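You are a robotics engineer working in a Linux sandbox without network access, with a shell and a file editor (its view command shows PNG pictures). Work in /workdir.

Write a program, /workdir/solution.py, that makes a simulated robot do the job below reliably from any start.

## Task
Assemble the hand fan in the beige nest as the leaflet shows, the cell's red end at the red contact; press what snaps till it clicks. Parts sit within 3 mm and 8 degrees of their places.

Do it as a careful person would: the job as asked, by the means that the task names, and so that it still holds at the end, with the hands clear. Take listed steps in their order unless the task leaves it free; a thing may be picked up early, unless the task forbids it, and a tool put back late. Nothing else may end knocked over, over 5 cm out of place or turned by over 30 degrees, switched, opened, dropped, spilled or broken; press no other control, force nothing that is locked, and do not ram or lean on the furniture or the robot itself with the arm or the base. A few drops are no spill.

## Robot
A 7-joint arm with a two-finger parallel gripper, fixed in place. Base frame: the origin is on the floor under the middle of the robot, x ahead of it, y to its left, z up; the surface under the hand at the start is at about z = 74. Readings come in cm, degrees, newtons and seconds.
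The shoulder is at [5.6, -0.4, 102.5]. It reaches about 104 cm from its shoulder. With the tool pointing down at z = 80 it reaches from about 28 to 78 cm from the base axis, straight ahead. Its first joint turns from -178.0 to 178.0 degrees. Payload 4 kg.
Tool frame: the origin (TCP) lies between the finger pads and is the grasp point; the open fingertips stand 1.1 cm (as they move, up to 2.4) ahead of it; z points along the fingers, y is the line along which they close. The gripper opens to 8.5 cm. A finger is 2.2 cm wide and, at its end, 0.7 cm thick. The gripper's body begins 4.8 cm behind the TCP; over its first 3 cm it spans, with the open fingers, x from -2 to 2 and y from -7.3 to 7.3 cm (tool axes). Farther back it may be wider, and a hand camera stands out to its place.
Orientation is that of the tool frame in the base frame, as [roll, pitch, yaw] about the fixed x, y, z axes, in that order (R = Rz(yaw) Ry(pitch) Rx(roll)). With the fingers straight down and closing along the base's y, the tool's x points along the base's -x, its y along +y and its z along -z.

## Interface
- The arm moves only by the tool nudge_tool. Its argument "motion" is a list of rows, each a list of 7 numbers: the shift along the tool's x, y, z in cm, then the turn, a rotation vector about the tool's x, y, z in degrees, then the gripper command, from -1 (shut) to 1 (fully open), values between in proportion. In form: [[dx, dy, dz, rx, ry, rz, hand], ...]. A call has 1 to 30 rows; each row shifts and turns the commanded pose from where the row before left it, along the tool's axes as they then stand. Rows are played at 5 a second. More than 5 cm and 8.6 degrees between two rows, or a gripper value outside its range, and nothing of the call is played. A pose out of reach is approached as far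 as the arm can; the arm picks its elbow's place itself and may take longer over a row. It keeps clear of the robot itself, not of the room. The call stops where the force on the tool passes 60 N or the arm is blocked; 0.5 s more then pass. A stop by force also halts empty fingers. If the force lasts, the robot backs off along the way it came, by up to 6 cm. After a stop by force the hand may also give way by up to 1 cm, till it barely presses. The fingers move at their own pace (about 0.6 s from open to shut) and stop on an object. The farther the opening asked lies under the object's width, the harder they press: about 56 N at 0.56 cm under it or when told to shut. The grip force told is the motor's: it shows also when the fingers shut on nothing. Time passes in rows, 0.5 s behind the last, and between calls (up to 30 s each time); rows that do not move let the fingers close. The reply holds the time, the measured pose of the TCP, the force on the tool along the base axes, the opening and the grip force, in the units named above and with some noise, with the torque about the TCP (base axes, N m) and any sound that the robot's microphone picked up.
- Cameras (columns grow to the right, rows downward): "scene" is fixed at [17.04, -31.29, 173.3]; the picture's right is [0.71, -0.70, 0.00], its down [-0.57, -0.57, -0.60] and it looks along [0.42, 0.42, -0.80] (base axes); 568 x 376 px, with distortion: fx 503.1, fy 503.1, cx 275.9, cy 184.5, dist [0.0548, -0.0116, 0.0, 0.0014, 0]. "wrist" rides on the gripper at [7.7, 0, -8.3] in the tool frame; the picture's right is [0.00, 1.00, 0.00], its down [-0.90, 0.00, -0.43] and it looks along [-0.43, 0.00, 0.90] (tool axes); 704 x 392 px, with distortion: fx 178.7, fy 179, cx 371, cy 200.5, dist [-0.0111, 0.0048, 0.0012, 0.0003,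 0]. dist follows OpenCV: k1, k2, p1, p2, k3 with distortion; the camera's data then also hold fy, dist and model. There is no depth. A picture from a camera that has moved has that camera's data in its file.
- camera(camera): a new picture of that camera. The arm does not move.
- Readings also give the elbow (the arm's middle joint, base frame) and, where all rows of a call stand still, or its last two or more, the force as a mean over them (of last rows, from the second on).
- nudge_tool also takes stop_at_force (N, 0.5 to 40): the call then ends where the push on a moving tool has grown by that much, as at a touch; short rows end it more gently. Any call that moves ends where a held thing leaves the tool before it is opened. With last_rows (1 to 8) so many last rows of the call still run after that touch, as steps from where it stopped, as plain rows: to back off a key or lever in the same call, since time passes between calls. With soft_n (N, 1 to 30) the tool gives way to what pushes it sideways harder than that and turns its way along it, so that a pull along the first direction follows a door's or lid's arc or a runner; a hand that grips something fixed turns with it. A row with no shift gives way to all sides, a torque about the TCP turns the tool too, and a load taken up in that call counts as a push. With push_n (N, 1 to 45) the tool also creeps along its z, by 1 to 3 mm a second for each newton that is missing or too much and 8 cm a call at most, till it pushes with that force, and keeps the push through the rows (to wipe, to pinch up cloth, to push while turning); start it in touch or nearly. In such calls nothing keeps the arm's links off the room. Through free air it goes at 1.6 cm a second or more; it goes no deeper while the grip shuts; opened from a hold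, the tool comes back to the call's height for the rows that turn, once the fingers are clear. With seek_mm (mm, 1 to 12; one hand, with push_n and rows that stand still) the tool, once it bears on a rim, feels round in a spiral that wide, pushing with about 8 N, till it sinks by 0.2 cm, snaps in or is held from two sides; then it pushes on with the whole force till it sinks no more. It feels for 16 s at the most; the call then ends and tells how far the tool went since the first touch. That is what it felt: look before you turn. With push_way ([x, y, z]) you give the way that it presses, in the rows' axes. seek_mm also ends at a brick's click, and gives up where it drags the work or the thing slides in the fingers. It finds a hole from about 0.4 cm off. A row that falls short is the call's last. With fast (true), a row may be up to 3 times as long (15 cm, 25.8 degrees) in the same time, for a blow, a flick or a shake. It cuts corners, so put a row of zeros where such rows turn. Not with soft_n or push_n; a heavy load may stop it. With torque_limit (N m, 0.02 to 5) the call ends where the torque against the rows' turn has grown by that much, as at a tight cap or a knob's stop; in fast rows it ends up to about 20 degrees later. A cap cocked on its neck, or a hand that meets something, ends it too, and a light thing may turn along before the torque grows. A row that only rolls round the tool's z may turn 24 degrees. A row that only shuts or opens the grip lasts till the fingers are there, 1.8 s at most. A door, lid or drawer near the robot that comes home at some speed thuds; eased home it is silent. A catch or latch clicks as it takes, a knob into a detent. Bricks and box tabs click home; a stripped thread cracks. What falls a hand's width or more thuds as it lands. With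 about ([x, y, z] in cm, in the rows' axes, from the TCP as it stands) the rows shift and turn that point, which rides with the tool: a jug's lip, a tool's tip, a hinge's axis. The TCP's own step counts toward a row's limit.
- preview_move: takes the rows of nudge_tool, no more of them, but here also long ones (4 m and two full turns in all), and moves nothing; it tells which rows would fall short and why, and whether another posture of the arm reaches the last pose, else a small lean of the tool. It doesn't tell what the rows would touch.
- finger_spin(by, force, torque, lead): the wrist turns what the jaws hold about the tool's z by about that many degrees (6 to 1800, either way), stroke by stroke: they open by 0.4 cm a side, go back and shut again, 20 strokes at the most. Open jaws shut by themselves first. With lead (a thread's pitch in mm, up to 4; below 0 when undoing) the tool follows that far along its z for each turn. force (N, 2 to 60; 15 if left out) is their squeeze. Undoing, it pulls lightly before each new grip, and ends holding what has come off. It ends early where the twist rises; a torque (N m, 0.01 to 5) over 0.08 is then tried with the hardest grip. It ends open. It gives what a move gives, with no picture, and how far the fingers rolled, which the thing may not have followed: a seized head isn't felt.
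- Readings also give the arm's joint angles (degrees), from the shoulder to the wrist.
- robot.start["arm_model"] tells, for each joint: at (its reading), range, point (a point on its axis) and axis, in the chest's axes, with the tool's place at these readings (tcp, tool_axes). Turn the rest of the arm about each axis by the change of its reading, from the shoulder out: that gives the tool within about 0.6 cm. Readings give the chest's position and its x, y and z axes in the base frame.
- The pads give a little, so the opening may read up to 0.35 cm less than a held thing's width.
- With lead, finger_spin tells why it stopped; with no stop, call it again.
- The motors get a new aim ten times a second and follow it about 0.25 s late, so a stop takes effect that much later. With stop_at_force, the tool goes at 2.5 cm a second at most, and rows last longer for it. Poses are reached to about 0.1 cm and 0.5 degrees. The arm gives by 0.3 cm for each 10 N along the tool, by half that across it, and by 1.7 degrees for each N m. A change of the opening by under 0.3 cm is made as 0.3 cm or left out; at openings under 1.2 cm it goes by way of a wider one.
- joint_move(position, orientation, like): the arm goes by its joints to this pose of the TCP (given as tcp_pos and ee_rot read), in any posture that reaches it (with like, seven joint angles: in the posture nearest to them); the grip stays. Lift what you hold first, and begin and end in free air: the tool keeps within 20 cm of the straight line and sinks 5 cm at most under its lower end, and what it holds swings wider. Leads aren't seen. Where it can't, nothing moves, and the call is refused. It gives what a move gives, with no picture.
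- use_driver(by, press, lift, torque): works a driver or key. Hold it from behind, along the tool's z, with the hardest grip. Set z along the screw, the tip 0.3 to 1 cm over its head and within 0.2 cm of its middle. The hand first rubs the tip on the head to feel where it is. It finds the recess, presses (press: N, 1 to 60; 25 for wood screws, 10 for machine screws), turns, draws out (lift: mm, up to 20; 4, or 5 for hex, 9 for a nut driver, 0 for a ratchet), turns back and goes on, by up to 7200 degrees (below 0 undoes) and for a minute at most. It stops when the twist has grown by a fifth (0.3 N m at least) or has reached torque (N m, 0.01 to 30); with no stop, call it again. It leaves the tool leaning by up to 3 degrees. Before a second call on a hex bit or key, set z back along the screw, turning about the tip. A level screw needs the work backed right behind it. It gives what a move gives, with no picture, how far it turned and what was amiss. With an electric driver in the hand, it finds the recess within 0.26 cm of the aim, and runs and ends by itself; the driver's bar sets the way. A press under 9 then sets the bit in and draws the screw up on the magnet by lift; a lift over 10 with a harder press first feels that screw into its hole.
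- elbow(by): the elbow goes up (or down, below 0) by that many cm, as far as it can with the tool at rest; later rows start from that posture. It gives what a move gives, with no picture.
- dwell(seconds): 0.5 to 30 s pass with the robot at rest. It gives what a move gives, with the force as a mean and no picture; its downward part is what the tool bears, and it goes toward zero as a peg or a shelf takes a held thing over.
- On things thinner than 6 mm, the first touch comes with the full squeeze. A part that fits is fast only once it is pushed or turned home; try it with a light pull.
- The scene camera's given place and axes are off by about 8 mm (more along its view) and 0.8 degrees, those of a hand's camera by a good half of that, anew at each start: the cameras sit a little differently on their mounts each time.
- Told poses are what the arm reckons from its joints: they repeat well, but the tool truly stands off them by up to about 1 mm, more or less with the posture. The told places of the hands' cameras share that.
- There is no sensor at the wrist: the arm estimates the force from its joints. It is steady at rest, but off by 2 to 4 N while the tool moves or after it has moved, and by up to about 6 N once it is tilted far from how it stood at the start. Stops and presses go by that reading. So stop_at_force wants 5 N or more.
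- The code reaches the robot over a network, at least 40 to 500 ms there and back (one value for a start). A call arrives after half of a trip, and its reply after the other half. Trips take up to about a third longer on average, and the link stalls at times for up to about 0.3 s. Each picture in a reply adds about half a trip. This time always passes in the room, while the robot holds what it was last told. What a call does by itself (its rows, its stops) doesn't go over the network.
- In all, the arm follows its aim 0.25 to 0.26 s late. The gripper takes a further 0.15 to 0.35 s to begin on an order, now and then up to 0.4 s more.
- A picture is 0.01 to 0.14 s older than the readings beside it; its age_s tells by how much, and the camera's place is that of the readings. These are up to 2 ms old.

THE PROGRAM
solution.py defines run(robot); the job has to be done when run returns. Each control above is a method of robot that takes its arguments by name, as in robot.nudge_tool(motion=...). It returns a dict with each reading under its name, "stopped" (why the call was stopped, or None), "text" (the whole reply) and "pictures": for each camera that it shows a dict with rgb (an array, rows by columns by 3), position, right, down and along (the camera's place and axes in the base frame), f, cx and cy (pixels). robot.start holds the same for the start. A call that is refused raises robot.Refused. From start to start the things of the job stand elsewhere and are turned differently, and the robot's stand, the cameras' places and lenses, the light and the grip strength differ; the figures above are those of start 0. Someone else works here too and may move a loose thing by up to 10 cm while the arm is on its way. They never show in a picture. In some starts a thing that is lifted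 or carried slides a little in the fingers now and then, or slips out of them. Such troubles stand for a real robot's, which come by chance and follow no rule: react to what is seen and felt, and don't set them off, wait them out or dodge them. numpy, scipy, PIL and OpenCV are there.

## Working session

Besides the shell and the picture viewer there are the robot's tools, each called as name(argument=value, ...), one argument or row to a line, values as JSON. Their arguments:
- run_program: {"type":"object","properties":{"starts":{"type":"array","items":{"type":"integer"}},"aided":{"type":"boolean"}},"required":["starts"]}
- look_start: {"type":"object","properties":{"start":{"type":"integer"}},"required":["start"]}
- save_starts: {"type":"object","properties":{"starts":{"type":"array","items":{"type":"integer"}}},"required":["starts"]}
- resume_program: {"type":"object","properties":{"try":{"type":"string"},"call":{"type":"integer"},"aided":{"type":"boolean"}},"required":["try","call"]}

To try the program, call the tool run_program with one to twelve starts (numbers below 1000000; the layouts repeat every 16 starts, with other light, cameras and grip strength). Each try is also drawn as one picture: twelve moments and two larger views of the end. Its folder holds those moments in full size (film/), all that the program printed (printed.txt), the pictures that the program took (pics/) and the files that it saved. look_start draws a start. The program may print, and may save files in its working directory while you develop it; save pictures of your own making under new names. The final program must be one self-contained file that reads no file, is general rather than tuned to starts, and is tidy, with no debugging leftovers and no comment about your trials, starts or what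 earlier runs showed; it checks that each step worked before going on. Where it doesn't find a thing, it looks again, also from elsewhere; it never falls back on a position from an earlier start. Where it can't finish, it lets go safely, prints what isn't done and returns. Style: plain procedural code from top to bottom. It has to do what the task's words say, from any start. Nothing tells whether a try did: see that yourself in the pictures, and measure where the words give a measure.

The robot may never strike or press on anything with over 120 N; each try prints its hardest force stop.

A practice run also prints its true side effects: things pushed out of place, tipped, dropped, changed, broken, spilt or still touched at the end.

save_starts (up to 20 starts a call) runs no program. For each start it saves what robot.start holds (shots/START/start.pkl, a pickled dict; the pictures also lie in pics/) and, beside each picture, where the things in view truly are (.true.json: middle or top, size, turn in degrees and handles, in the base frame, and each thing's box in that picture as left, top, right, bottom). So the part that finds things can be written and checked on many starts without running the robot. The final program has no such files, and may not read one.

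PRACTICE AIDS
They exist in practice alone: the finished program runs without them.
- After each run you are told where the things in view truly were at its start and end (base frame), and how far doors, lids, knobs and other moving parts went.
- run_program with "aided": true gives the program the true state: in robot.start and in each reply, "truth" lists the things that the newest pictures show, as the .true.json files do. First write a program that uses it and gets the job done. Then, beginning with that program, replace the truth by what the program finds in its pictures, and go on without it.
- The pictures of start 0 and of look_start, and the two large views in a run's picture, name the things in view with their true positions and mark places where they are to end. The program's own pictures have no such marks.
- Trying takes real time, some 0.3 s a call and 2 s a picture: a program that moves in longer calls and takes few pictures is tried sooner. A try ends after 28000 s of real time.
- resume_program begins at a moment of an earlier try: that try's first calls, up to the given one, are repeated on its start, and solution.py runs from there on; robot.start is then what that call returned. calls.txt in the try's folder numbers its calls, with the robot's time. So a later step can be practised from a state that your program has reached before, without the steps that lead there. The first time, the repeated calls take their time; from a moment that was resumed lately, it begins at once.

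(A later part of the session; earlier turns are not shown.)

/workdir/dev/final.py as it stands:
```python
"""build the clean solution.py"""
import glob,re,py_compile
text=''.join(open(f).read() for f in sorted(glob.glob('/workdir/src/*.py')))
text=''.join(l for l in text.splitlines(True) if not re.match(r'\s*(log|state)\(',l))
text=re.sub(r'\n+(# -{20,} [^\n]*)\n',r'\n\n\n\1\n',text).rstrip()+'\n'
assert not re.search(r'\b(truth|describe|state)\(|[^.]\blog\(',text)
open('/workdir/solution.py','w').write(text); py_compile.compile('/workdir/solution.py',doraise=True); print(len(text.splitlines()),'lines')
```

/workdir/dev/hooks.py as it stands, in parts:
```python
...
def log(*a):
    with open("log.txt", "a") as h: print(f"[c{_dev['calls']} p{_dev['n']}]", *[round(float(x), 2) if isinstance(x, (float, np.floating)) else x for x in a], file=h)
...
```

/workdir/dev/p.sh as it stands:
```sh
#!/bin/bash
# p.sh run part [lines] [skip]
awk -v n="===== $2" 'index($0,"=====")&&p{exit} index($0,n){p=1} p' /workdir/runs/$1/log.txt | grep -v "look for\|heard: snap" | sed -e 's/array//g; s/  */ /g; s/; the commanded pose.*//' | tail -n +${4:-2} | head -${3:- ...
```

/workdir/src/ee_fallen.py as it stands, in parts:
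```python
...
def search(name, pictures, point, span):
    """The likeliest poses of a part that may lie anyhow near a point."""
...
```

```bash
cd /workdir && cat > dev/se.py <<'E'
"""true seat errors of the last SEATED line per part"""
import sys,glob,re,numpy as np,collections
R=collections.defaultdict(list)
for b in sys.argv[1:]:
  for f in sorted(glob.glob(f'/workdir/runs/{b}_*/log.txt')):
    last={}
    for l in open(f):
        m=re.search(r'SEATED ([a-z ]+) [\d.]+ .*TRUE \[([^\]]*)\] foot (\S+) yaw (\S+) tilt (\d+)',l)
        if m: last[m[1]]=[*map(float,m[2].split()),float(m[3]),(float(m[4])+90+90)%180-90,float(m[5])]
    for k,v in last.items(): R[k].append(v)
np.set_printoptions(precision=2,suppress=True)
for k,v in R.items(): v=np.array(v); print(f'{k:14}',len(v),'min',v.min(0),'max',v.max(0))
E
python3 dev/se.py 041 042 043; for f in runs/04[23]_*/log.txt; do for p in housing board; do n=$(awk "/===== $p/{f=1;next} /=====/{f=0} f" $f | grep -c " touch "); [ $n = 0 ] && echo $f $p && awk "/===== $p/{f=1;next} /=====/{f=0} f" $f | tail -6 | cut -c1-160; done; done; dev/p.sh 043_start123 key 45 | cut -c1-140
```

```text
housing        36 min [ 6.89 -0.15  0.    0.    0.  ] max [7.22 0.14 0.   0.   0.  ]
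motor          35 min [ -0.17  -0.28  -0.   -82.     0.  ] max [ 0.25  0.19 -0.   87.    0.  ]
rotor          35 min [ -0.25  -0.21  -0.   -88.     0.  ] max [ 0.33  0.2  -0.   87.    0.  ]
board          35 min [-0.22 -0.26 -0.   -1.    0.  ] max [ 0.16  0.18 -0.    2.    0.  ]
port           35 min [-0.24 -0.18 -0.   -2.    0.  ] max [ 0.2   0.17 -0.    1.    0.  ]
black contact  35 min [-0.25 -0.23 -0.   -1.    0.  ] max [ 0.16  0.13 -0.    1.    0.  ]
red contact    35 min [-0.19 -0.24 -0.   -1.    0.  ] max [ 0.16  0.19 -0.    1.    0.  ]
cell           35 min [-0.17 -0.19 -0.3  -1.    0.  ] max [  0.2    0.22  -0.     1.   103.  ]
cover          35 min [-0.2  -0.26  0.    0.    0.  ] max [0.17 0.11 0.   0.   0.  ]
key            34 min [ -0.28  -0.2    0.   -82.     0.  ] max [ 0.16  0.16  0.   82.    0.  ]
knob           34 min [ -0.22  -0.3    0.   -84.     0.  ] max [ 0.15  0.14  0.   78.    0.  ]
grille         34 min [ -0.21  -0.24   0.   -86.     0.  ] max [ 0.17  0.12  0.   68.    0.  ]
cap            34 min [ -0.29  -0.19  -0.   -70.     0.  ] max [ 0.2   0.16 -0.   87.    0.  ]
runs/042_start114/log.txt board
[c113 p33] seen board (True, 0.81, array([ 55.832, -36.436,  74.927]), array([0.073, 0.007, 0.   ])) TRUE [55.8, -36.4] foot 74.0 yaw -126.0 tilt 0
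[c115 p33] take True 1.79 53.85 [ 0. -0.] miss 0.07
[c117 p34] gripped 1.2 29.7 0.81 [-0.09   0.001] [-0.129 -0.031  2.964] [ 0.   0.  -0.7]
[c131 p40] look near board 0.65 True at [ 7.1 -0.   1.7] tilt 1 TRUE d 0.1 tilt 0
[c136 p40] pressed 0.03 0.0 10 [-0.9, 0.4, 9.5] False -0.03
[c139 p41] SEATED board 0.61 0 [-0.021 -0.034] 0.43 housing [ 0.147 -0.024] 0.19 TRUE [-0.09 -0.01] foot -0.0 yaw -90.0 tilt 0
runs/042_start115/log.txt board
[c103 p30] seen board (True, 0.69, array([69.13 , 12.566, 74.927]), array([-0.024,  0.02 ,  0.   ])) TRUE [69.0, 12.5] foot 74.0 yaw 2.0 tilt 0
[c105 p30] take True 2.12 2.98 [ 0. -0.] miss 0.03
[c107 p31] gripped 1.19 45.9 0.57 [0.006 0.008] [0.031 0.002 2.945] [0.  0.  0.1]
[c120 p37] look near board 0.61 True at [ 7.1 -0.   1.7] tilt 1 TRUE d 0.1 tilt 0
[c125 p37] pressed 0.01 -0.01 10 [-1.4, 2.4, 9.7] False 0.04
[c128 p38] SEATED board 0.67 0 [-0.003 -0.027] 2.48 housing [0.047 0.035] -0.29 TRUE [ 0.02 -0.15] foot -0.0 yaw -89.0 tilt 0
runs/043_start125/log.txt housing
[c41 p18] seen housing (True, 0.65, array([43.03 , 27.875, 75.725]), array([-0.081,  0.077,  0.   ])) TRUE [42.9, 27.8] foot 74.0 yaw -72.0 tilt 0
[c43 p18] take True 1.95 108.19 [0. 0.] miss 0.05
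[c45 p19] gripped 4.0 22.4 0.87 [-0.009  0.037] [6.248 0.035 2.399] [0.  0.  0.1]
[c46 p19]       !! stopped in row 11: the held thing left the tool; the commanded pose is now the measured one
[c58 p25] look near housing 0.62 True at [ 7.1 -0.1  1.4] tilt 3 TRUE d 0.2 tilt 0
[c60 p26] SEATED housing 0.73 0 [ 0.    -0.033] -1.0 housing [0.094 0.08 ] -0.09 TRUE [ 7.08 -0.15] foot 0.0 yaw -90.0 tilt 0
[c249 p60] seen key (True, 0.72, ([73.434, -5.105, 74.59 ]), ([0.004, 0.007, 0. ])) TRUE [73.5, -5.1] foot 74.0 yaw -48.0 tilt 90
[c251 p60] take False 1.76 -48.25 [-0. -0.] miss 0.07
[c253 p61] gripped 1.2 35.2 0.88 [-0.015 0.022] [ 0.761 -0.015 1.936] [-0.3 0. 0. ]
[c253 p61] lay at [67.099 -7.861 74.59 ] 82.0 [ 0.044 -0.07 ]
[c256 p62] laid [-0. -0.05 -0.09]
[c260 p63] seen key (True, 0.73, ([67.044, -8.592, 74.59 ]), ([0.048, 0.036, 0. ])) TRUE [67.1, -8.6] foot 73.9 yaw 172.0 tilt 90
[c264 p65] bore 0.82 {1: -0.10386944, -1: 0.28877068} [ 0.001 -0.06 0. ] 82.52
[c266 p65] take None None -97.48 [ -7.808 -59.49 ] miss 0.11
[c268 p66] gripped 1.2 35.5 0.95 [0.006 0.024] [-0.196 0.019 3.227] [-0.3 0. 0. ]
[c268 p66] lay at [66.997 -8.629 74. ] 82.0 [ -3.926 -29.361]
[c271 p67] laid [ 0.03 -0.07 0.01]
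[c275 p68] seen key (True, 0.88, ([67.019, -8.656, 74.775]), ([ 0.022, -0.028, 0. ])) TRUE [67.0, -8.6] foot 74.0 yaw 75.0 tilt 0
[c277 p68] take True 2.67 -8.02 [-0. -0.] miss 0.06
[c279 p69] gripped 1.2 32.9 0.68 [-0.03 -0.038] [-0.036 0.032 3.488] [0. 0. 0.]
[c280 p69] !! stopped in row 17: the held thing left the tool
[c292 p75] look near key 1.17 True at [ 9.6 9.1 -0.4] tilt 179 TRUE d 0.1 tilt 0
[c292 p75] rescue {'cost': 53.09, 'width': 1.18, 'opening': 2.38, 'left': 0.0, 'room': 0.26}
[c294 p75] take None 0.26 -71.97 [-9.117 29.546] miss 0.1
[c296 p76] gripped 1.2 29.9 1.0 [-0.129 -0.021] [-0.805 0.058 2.215] [-0. 0. 0.]
[c296 p76] lay at [66.89 -9.396 74.57 ] 82.0 [ 8.314 59.001]
[c300 p77] laid [-0.11 -0.05 0.06]
[c304 p78] seen key (False, 0.42, ([66.997, -8.629, 74.59 ]), ([0., 0., 0.])) TRUE [66.7, -8.7] foot 73.8 yaw -8.0 tilt 90
[c316 p84] look near key 1.07 False at [31.6 8. -0.6] tilt 90 TRUE d 0.0 tilt 90
[c320 p86] bore 0.8 {1: 0.551579, -1: -0.1021415} [0.017 0.012 0. ] 82.05
[c322 p86] take None None 82.05 [ 8.299 59.423] miss 0.04
[c324 p87] gripped 1.2 36.4 0.86 [0.023 0. ] [-0.072 0.072 3.283] [0.2 0. 0. ]
[c324 p87] lay at [66.997 -8.629 74. ] 82.0 [ -4.744 -29.8 ]
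[c327 p88] laid [ 0.03 -0.03 -0.01]
[c331 p89] seen key (True, 0.86, ([66.991, -8.585, 74.775]), ([-0.006, 0.044, 0. ])) TRUE [67.0, -8.6] foot 74.0 yaw -35.0 tilt 0
[c333 p89] take True 2.67 -7.96 [-0. -0.] miss 0.05
[c335 p90] gripped 1.15 33.1 0.7 [-0.014 0.012] [0.005 0.011 3.508] [ 0. 0. -0.]
[c338 p91] held 0.74 [-0.008 -0.001] -0.0 err [ 0.04 -0.02 1.76] TRUE [ 0.02 -0.01] foot 1.8 yaw 63.0 tilt 0
[c340 p91] touch [-0.02 0.01 0.12] F [-0.2, -0.2, 2.3] w 1.15 stop
[c348 p91] pressed 0.15 -0.01 18 [-0.4, -0.2, 18.0] True -0.02
[c352 p92] SEATED key 0.81 0 [-0.01 -0.043] 89.72 housing [ 0.032 -0.079] 0.02 TRUE [ 0.02 -0.01] foot 0.0 yaw 62.0 tilt 0
```

View /workdir/runs/043_start129/film.png

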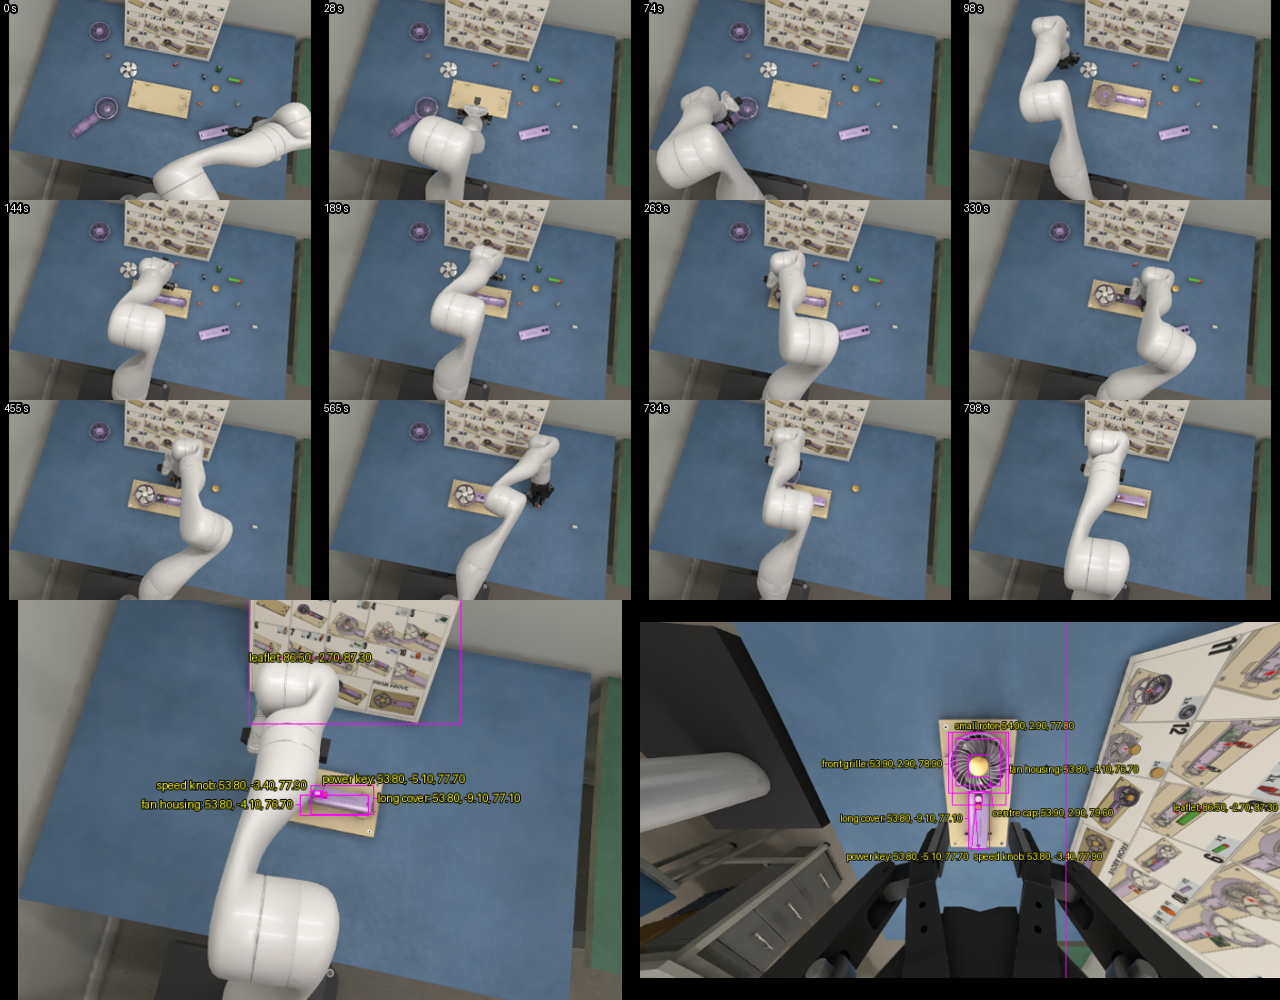

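```bash
cd /workdir && awk '/^#117 /,/^#121 /' runs/042_start114/replies.txt | grep -vE "^(ft_torque|joint|elbow|chest)" | cut -c1-170 | head -40; awk '/^#108 /,/^#110 /' runs/042_start115/replies.txt | grep -vE "^(ft_torque|joint|elbow|chest)" | cut -c1-170 | head -22; cat src/d_arm.py
```

```text
#108 nudge_tool {'motion': 18}
time_s: 199.1
tcp_pos: [53.86, 10.87, 80.26]
ee_rot: [-179.5, 0.0, -90.2]
contact_force: [-0.1, 3.2, 3.4]
gripper_width: 0.41
grip_force: 13.1
#109 nudge_tool {'motion': 17}
time_s: 203.2
tcp_pos: [48.34, 19.22, 86.29]
ee_rot: [-179.9, -9.7, 12.7]
contact_force: [0.2, 1.7, 2.9]
mean force: [0.09, 1.63, 3.05]
gripper_width: 8.53
grip_force: 0.1
#111 nudge_tool {'motion': 7}
time_s: 205.5
tcp_pos: [54.38, 10.96, 89.5]
ee_rot: [179.8, 14.9, 12.6]
contact_force: [-0.9, 4.5, 1.0]
mean force: [-0.83, 3.62, 1.52]
gripper_width: 8.53
# ---------------------------------------------------------------- the arm

def note(reply):
    """Keep the newest readings."""
    now["reply"], now["width"] = reply, reply["gripper_width"]
    now["tool"] = pose(np.array(reply["tcp_pos"]) + now["bias"])
    now["tool"][:3, :3] = Rotation.from_euler("xyz", reply["ee_rot"], degrees=True).as_matrix()
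    if any(row.startswith("heard") and ("snap" in row or "click" in row) for row in reply.get("text", "").splitlines()):
        now["clicked"] = True
    if now["held"] and ("left the tool" in str(reply["stopped"]) or now["width"] < now["held"]["width"] - 0.4):
        now["last seen"][now["held"]["name"]] = now["tool"][:3, 3] + 2 * now["tool"][:3, 2]
        now["held"] = None
    return reply


def hand(point, yaw, lean=(0, 0)):
    """A tool pose: fingers down, camera towards yaw, then the fingers leaning towards x and y."""
    return pose(point, (lean[1], -lean[0], 0)) @ flat(0, 0, 0, yaw) @ pose(turn=(180, 0, 0))


def yaw_and_lean(tool):
    lean = np.degrees(np.arccos(np.clip(-tool[2, 2], -1, 1))) * unit(tool[:2, 2])
    return heading((pose(turn=(-lean[1], lean[0], 0)) @ tool)[:3, 0]), lean


def bearing(point):
    return heading(point[:2] - SHOULDER[:2])


def tip_length(width):
    """How far the fingertips stand ahead of the TCP at an opening."""
    return 2.4 - 1.35 * (max(width, 0) / 8.5) ** 2.2


def play(way, rest=1, **options):
    """Move the tool along poses, the first of which is where it stands."""
    grip = float(np.clip(now["opening"] / 4.25 - 1, -1, 1))
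    steps = [inverse(before) @ after for before, after in zip(way, way[1:])] + [np.eye(4)] * rest
    rows = [[*map(float, step[:3, 3]), *map(float, turn_of(step)), grip] for step in steps]
    for first in range(0, len(rows), 30):
        behind = first and norm(now["tool"][:3, 3] - way[first][:3, 3]) + norm(turn_of(inverse(now["tool"]) @ way[first])) / 5 > 1.5
        if behind or note(now["robot"].nudge_tool(motion=rows[first:first + 30], **options))["stopped"]:
            break
    return now["reply"]


def route(targets, stride=4.5):
    """Poses in short steps from the tool through the targets; the wrist never winds up."""
    joints = now["reply"]["joint angles"]
    yaw, lean = yaw_and_lean(now["tool"])
    wound = joints[0] + joints[6]
    here = np.r_[now["tool"][:3, 3], wound + wrap(yaw - wound), lean]
    way = [now["tool"]]
    for target in targets:
        yaw, lean = yaw_and_lean(target)
        ahead = bearing(target[:3, 3])
        there = np.r_[target[:3, 3], ahead + wrap(yaw - ahead), lean]
        count = int(np.ceil(max(norm(there[:3] - here[:3]) / stride, norm(there[3:] - here[3:]) / 7.5, 1)))
        way += [hand(point[:3], point[3], point[4:]) for point in np.linspace(here, there, count + 1)[1:]]
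        here = there
    return way


def move(*targets):
    """Go through the targets in free air; tells whether the tool arrived."""
    reply = play(route(targets))
    return not reply["stopped"] and norm(now["tool"][:3, 3] - targets[-1][:3, 3]) < 1


def set_opening(opening):
    now["opening"] = opening
    play([], rest=3)


def raise_elbow():
    if abs(now["reply"]["joint angles"][2]) > 30:
        note(now["robot"].elbow(by=20))


def finger_mask(picture):
    """Where the picture shows the room and not the hand."""
    rows, columns = picture["image"].shape[:2]
    covered = np.zeros((rows, columns), np.uint8)
    half, tip = picture["width"] / 2, tip_length(picture["width"])
    pad = [(1.1, half + y, tip + z) for y, z in ((0, -0.1), (0.7, -0.1), (1.3, -1.9), (1.5, -3.8), (0, -3.8))]
    links = [(1.6, half - 0.2, tip - 4), (1.5, half + 3.1, tip - 3.9), (1.6, 6.5, -7.5), (2, 0, -7.5)]
    palm = [(2, -4.5, -5), (2, 4.5, -5), (4, -4.5, -8), (4, 4.5, -8)]
    for corners in (pad, links, palm):
        for side in (-1, 1):
            points = np.vstack([np.multiply(corners, (face, side, 1)) for face in (-1, 1)])
            pixels = project(picture, apply(picture["tool"], points))
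            cv2.fillConvexPoly(covered, cv2.convexHull(np.round(pixels[pixels[:, 0] > -999]).astype(np.int32)), 1)
    clear = 1 - cv2.dilate(covered, np.ones((3, 3), np.uint8))
    return cv2.erode(clear, np.ones((3, 3), np.uint8), borderValue=0)


def told_pose(shot):
    told = pose(shot["position"])
    told[:3, :3] = Rotation.from_matrix(np.stack([shot["right"], shot["down"], shot["along"]], axis=1)).as_matrix()
    return told


def place_picture(picture):
    """Give a picture its true pose, by what is known of the camera's mount."""
    picture["pose"] = picture["told"] @ now["correction"]
    picture["tool"] = picture["told"] @ inverse(now["mount"])
    picture["clear"] = finger_mask(picture)
    return picture


def snap():
    shot = now["robot"].camera(camera="wrist")["pictures"]["wrist"]
    picture = {key: shot[key] for key in ("f", "fy", "cx", "cy", "dist")}
    picture.update(told=told_pose(shot), width=now["width"], reading=pose(-now["bias"]) @ now["tool"],
                   image=cv2.GaussianBlur(shot["rgb"].astype(np.float32), (0, 0), 0.6))
    return place_picture(picture)


def wake(robot):
    now.clear()
    now.update(robot=robot, bias=np.zeros(3), correction=np.eye(4), opening=8.5, screens=[], things={},
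               loose=list(PARTS), fitted={}, fixtures=[], built=[], missed=[], held=None, clicked=False, gauge=0.0)
    now["last seen"] = {}
    note(robot.start)
    now["mount"] = inverse(now["tool"]) @ told_pose(robot.start["pictures"]["wrist"])
```

```bash
cd /workdir && python3 dev/final.py && python3 - <<'E'
import ast,re
src=open('solution.py').read(); tree=ast.parse(src)
names=[n.name for n in tree.body if isinstance(n,ast.FunctionDef)]+[t.id for n in tree.body if isinstance(n,ast.Assign) for t in n.targets if isinstance(t,ast.Name)]
used=[n.id for n in ast.walk(tree) if isinstance(n,ast.Name) and isinstance(n.ctx,ast.Load)]
print('unused top-level:',[n for n in names if n not in used]); print('dupes:',{n for n in names if names.count(n)>1})
for f in tree.body:
    if isinstance(f,ast.FunctionDef):
        st={n.id for n in ast.walk(f) if isinstance(n,ast.Name) and isinstance(n.ctx,ast.Store)}|{a.arg for a in f.args.args}
        ld={n.id for n in ast.walk(f) if isinstance(n,ast.Name) and isinstance(n.ctx,ast.Load)}
        if st-ld-{'_'}: print('unused local',f.name,st-ld-{'_'})
import builtins
allst={n.id for n in ast.walk(tree) if isinstance(n,ast.Name) and isinstance(n.ctx,ast.Store)}|{a.arg for n in ast.walk(tree) if isinstance(n,(ast.FunctionDef,ast.Lambda)) for a in n.args.args+([n.args.vararg] if n.args.vararg else [])+([n.args.kwarg] if n.args.kwarg else [])+n.args.kwonlyargs}|{n.name for n in ast.walk(tree) if isinstance(n,(ast.FunctionDef,ast.ExceptHandler))}|{(a.asname or a.name).split('.')[0] for n in ast.walk(tree) if isinstance(n,(ast.Import,ast.ImportFrom)) for a in n.names}
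print('undefined:',set(used)-allst-set(dir(builtins)))
print('long lines >150:',sum(len(l)>150 for l in src.splitlines()),'max',max(map(len,src.splitlines())))
print([l for l in src.splitlines() if re.search(r'open\(|pickle|truth|trial|\btry \d|start \d|debug|print\(',l)])
E
sed -n 1,60p solution.py; grep -n "#" solution.py | cut -c1-150; awk 'length>145{print NR": "length}' solution.py | tr '\n' ' '
```

```text
1863 lines
unused top-level: ['run']
dupes: set()
undefined: set()
long lines >150: 1 max 151
['            print("The wrist could not be unwound:", refusal)', '        print("The robot refused a move:", refusal)', '    print("Not fitted: " + ", ".join(now["loose"]) if now["loose"] else "The fan is assembled.")']
"""Assemble the hand fan in its nest, step by step as the leaflet shows.

Every part is found with the hand camera: colour gives the rough place, an edge
model of the part gives the exact pose. Lengths are in cm, angles in degrees.
"""
import cv2
import numpy as np
from scipy.optimize import least_squares
from scipy.spatial.transform import Rotation

TABLE = 74.0
SHOULDER = np.array([5.6, 0.0, 102.5])
UP = np.array([0.0, 0.0, 1.0])

PLATE = 1.17
SCREWS = np.array([(x, y, 1.3) for x in (-12.68, 12.68) for y in (-5.59, 5.59)])
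NEST_BLOCKS = [(-12.6, 0, 1.0, 1.8), (12.6, 0, 1.0, 1.8), (-6.95, -5.58, 1.8, 1.0), (-6.95, 5.58, 1.8, 1.0),
               (10.4, -2.58, 1.8, 1.0), (10.4, 2.58, 1.8, 1.0)]

# Colours against the table's: red over green, blue over green and brightness (logarithms), then their spreads.
COLOURS = {"table": (0.02, -0.01, -0.1, 0.04, 0.04, 0.25), "beige": (0.27, -0.33, 0.4, 0.06, 0.12, 0.25),
           "lilac": (0.31, 0.02, 0.3, 0.06, 0.07, 0.35), "steel": (0.24, -0.22, 0.4, 0.05, 0.05, 0.25),
           "brass": (0.35, -0.55, 0.2, 0.06, 0.15, 0.35), "white": (0.23, -0.21, 0.5, 0.04, 0.04, 0.18),
           "black": (0.18, -0.19, -0.6, 0.06, 0.07, 0.22), "board": (-0.15, -0.39, -0.35, 0.15, 0.09, 0.25),
           "slot": (0.2, -0.18, -0.3, 0.05, 0.06, 0.22), "red": (1.07, -0.25, -0.15, 0.18, 0.1, 0.3),
           "hole": (0.15, 0.03, -0.9, 0.12, 0.12, 0.3), "green": (-0.28, -0.88, 0, 0.1, 0.12, 0.3),
           "orange": (0.64, -0.63, 0.1, 0.1, 0.15, 0.33), "underside": (-0.7, -0.75, -0.5, 0.2, 0.15, 0.3),
           "paper": (0.23, -0.25, 0.3, 0.05, 0.06, 0.25), "metal": (0.2, -0.2, 0.15, 0.06, 0.06, 0.4)}

now = {}  # the robot, its newest readings and what is known of the things


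# ---------------------------------------------------------------- poses

def pose(shift=(0, 0, 0), turn=(0, 0, 0)):
    """A 4 x 4 pose from a shift and a rotation vector."""
    matrix = np.eye(4)
    matrix[:3, :3] = Rotation.from_rotvec(np.array(turn, float), degrees=True).as_matrix()
    matrix[:3, 3] = shift
    return matrix


def flat(x, y, z, yaw=0.0):
    return pose((x, y, z), (0, 0, yaw))


def inverse(matrix):
    return np.linalg.inv(matrix)


def apply(matrix, points):
    return np.asarray(points, float) @ matrix[:3, :3].T + matrix[:3, 3]


def standing(place):
    return place[2, 2] > 0.7


def turn_of(matrix):
    return Rotation.from_matrix(matrix[:3, :3]).as_rotvec(degrees=True)
20:# Colours against the table's: red over green, blue over green and brightness (logarithms), then their spreads.
30:now = {}  # the robot, its newest readings and what is known of the things
33:# ---------------------------------------------------------------- poses
83:# ---------------------------------------------------------------- edge models
191:# ---------------------------------------------------------------- the parts
192:# A part's origin is the middle of its foot. The housing's lies under the middle of its ring,
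193:# with x towards the tail.
365:PARTS = {  # in the leaflet's order
382:# ---------------------------------------------------------------- pictures
484:# ---------------------------------------------------------------- the arm
611:# ---------------------------------------------------------------- finding things
808:# ---------------------------------------------------------------- finding a part that has fallen
984:# ---------------------------------------------------------------- planning
1250:# ---------------------------------------------------------------- looking round
1255:              (0, 80, 10, 24), (0, 140, 0, 20), (0, -80, 10, 24), (0, -140, 0, 20)]  # along the nest, yaw, lean, distance
1354:# ---------------------------------------------------------------- taking and laying down
1677:# ---------------------------------------------------------------- fitting
1679:AIMS = [(0, 0), (0, -0.08), (0, 0.08), (0, 0), (0.09, 0), (-0.09, 0)]  # where to aim, in turn, if a part does not go in
303: 146 375: 148 376: 147 1115: 150 1174: 147 1210: 151 1393: 147 1699: 149 
```

```bash
cd /workdir && cmp solution.py dev/solution_042.py && wc -l solution.py && python3 -c "import ast;ast.parse(open('solution.py').read())"
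```

```text
1863 solution.py
```

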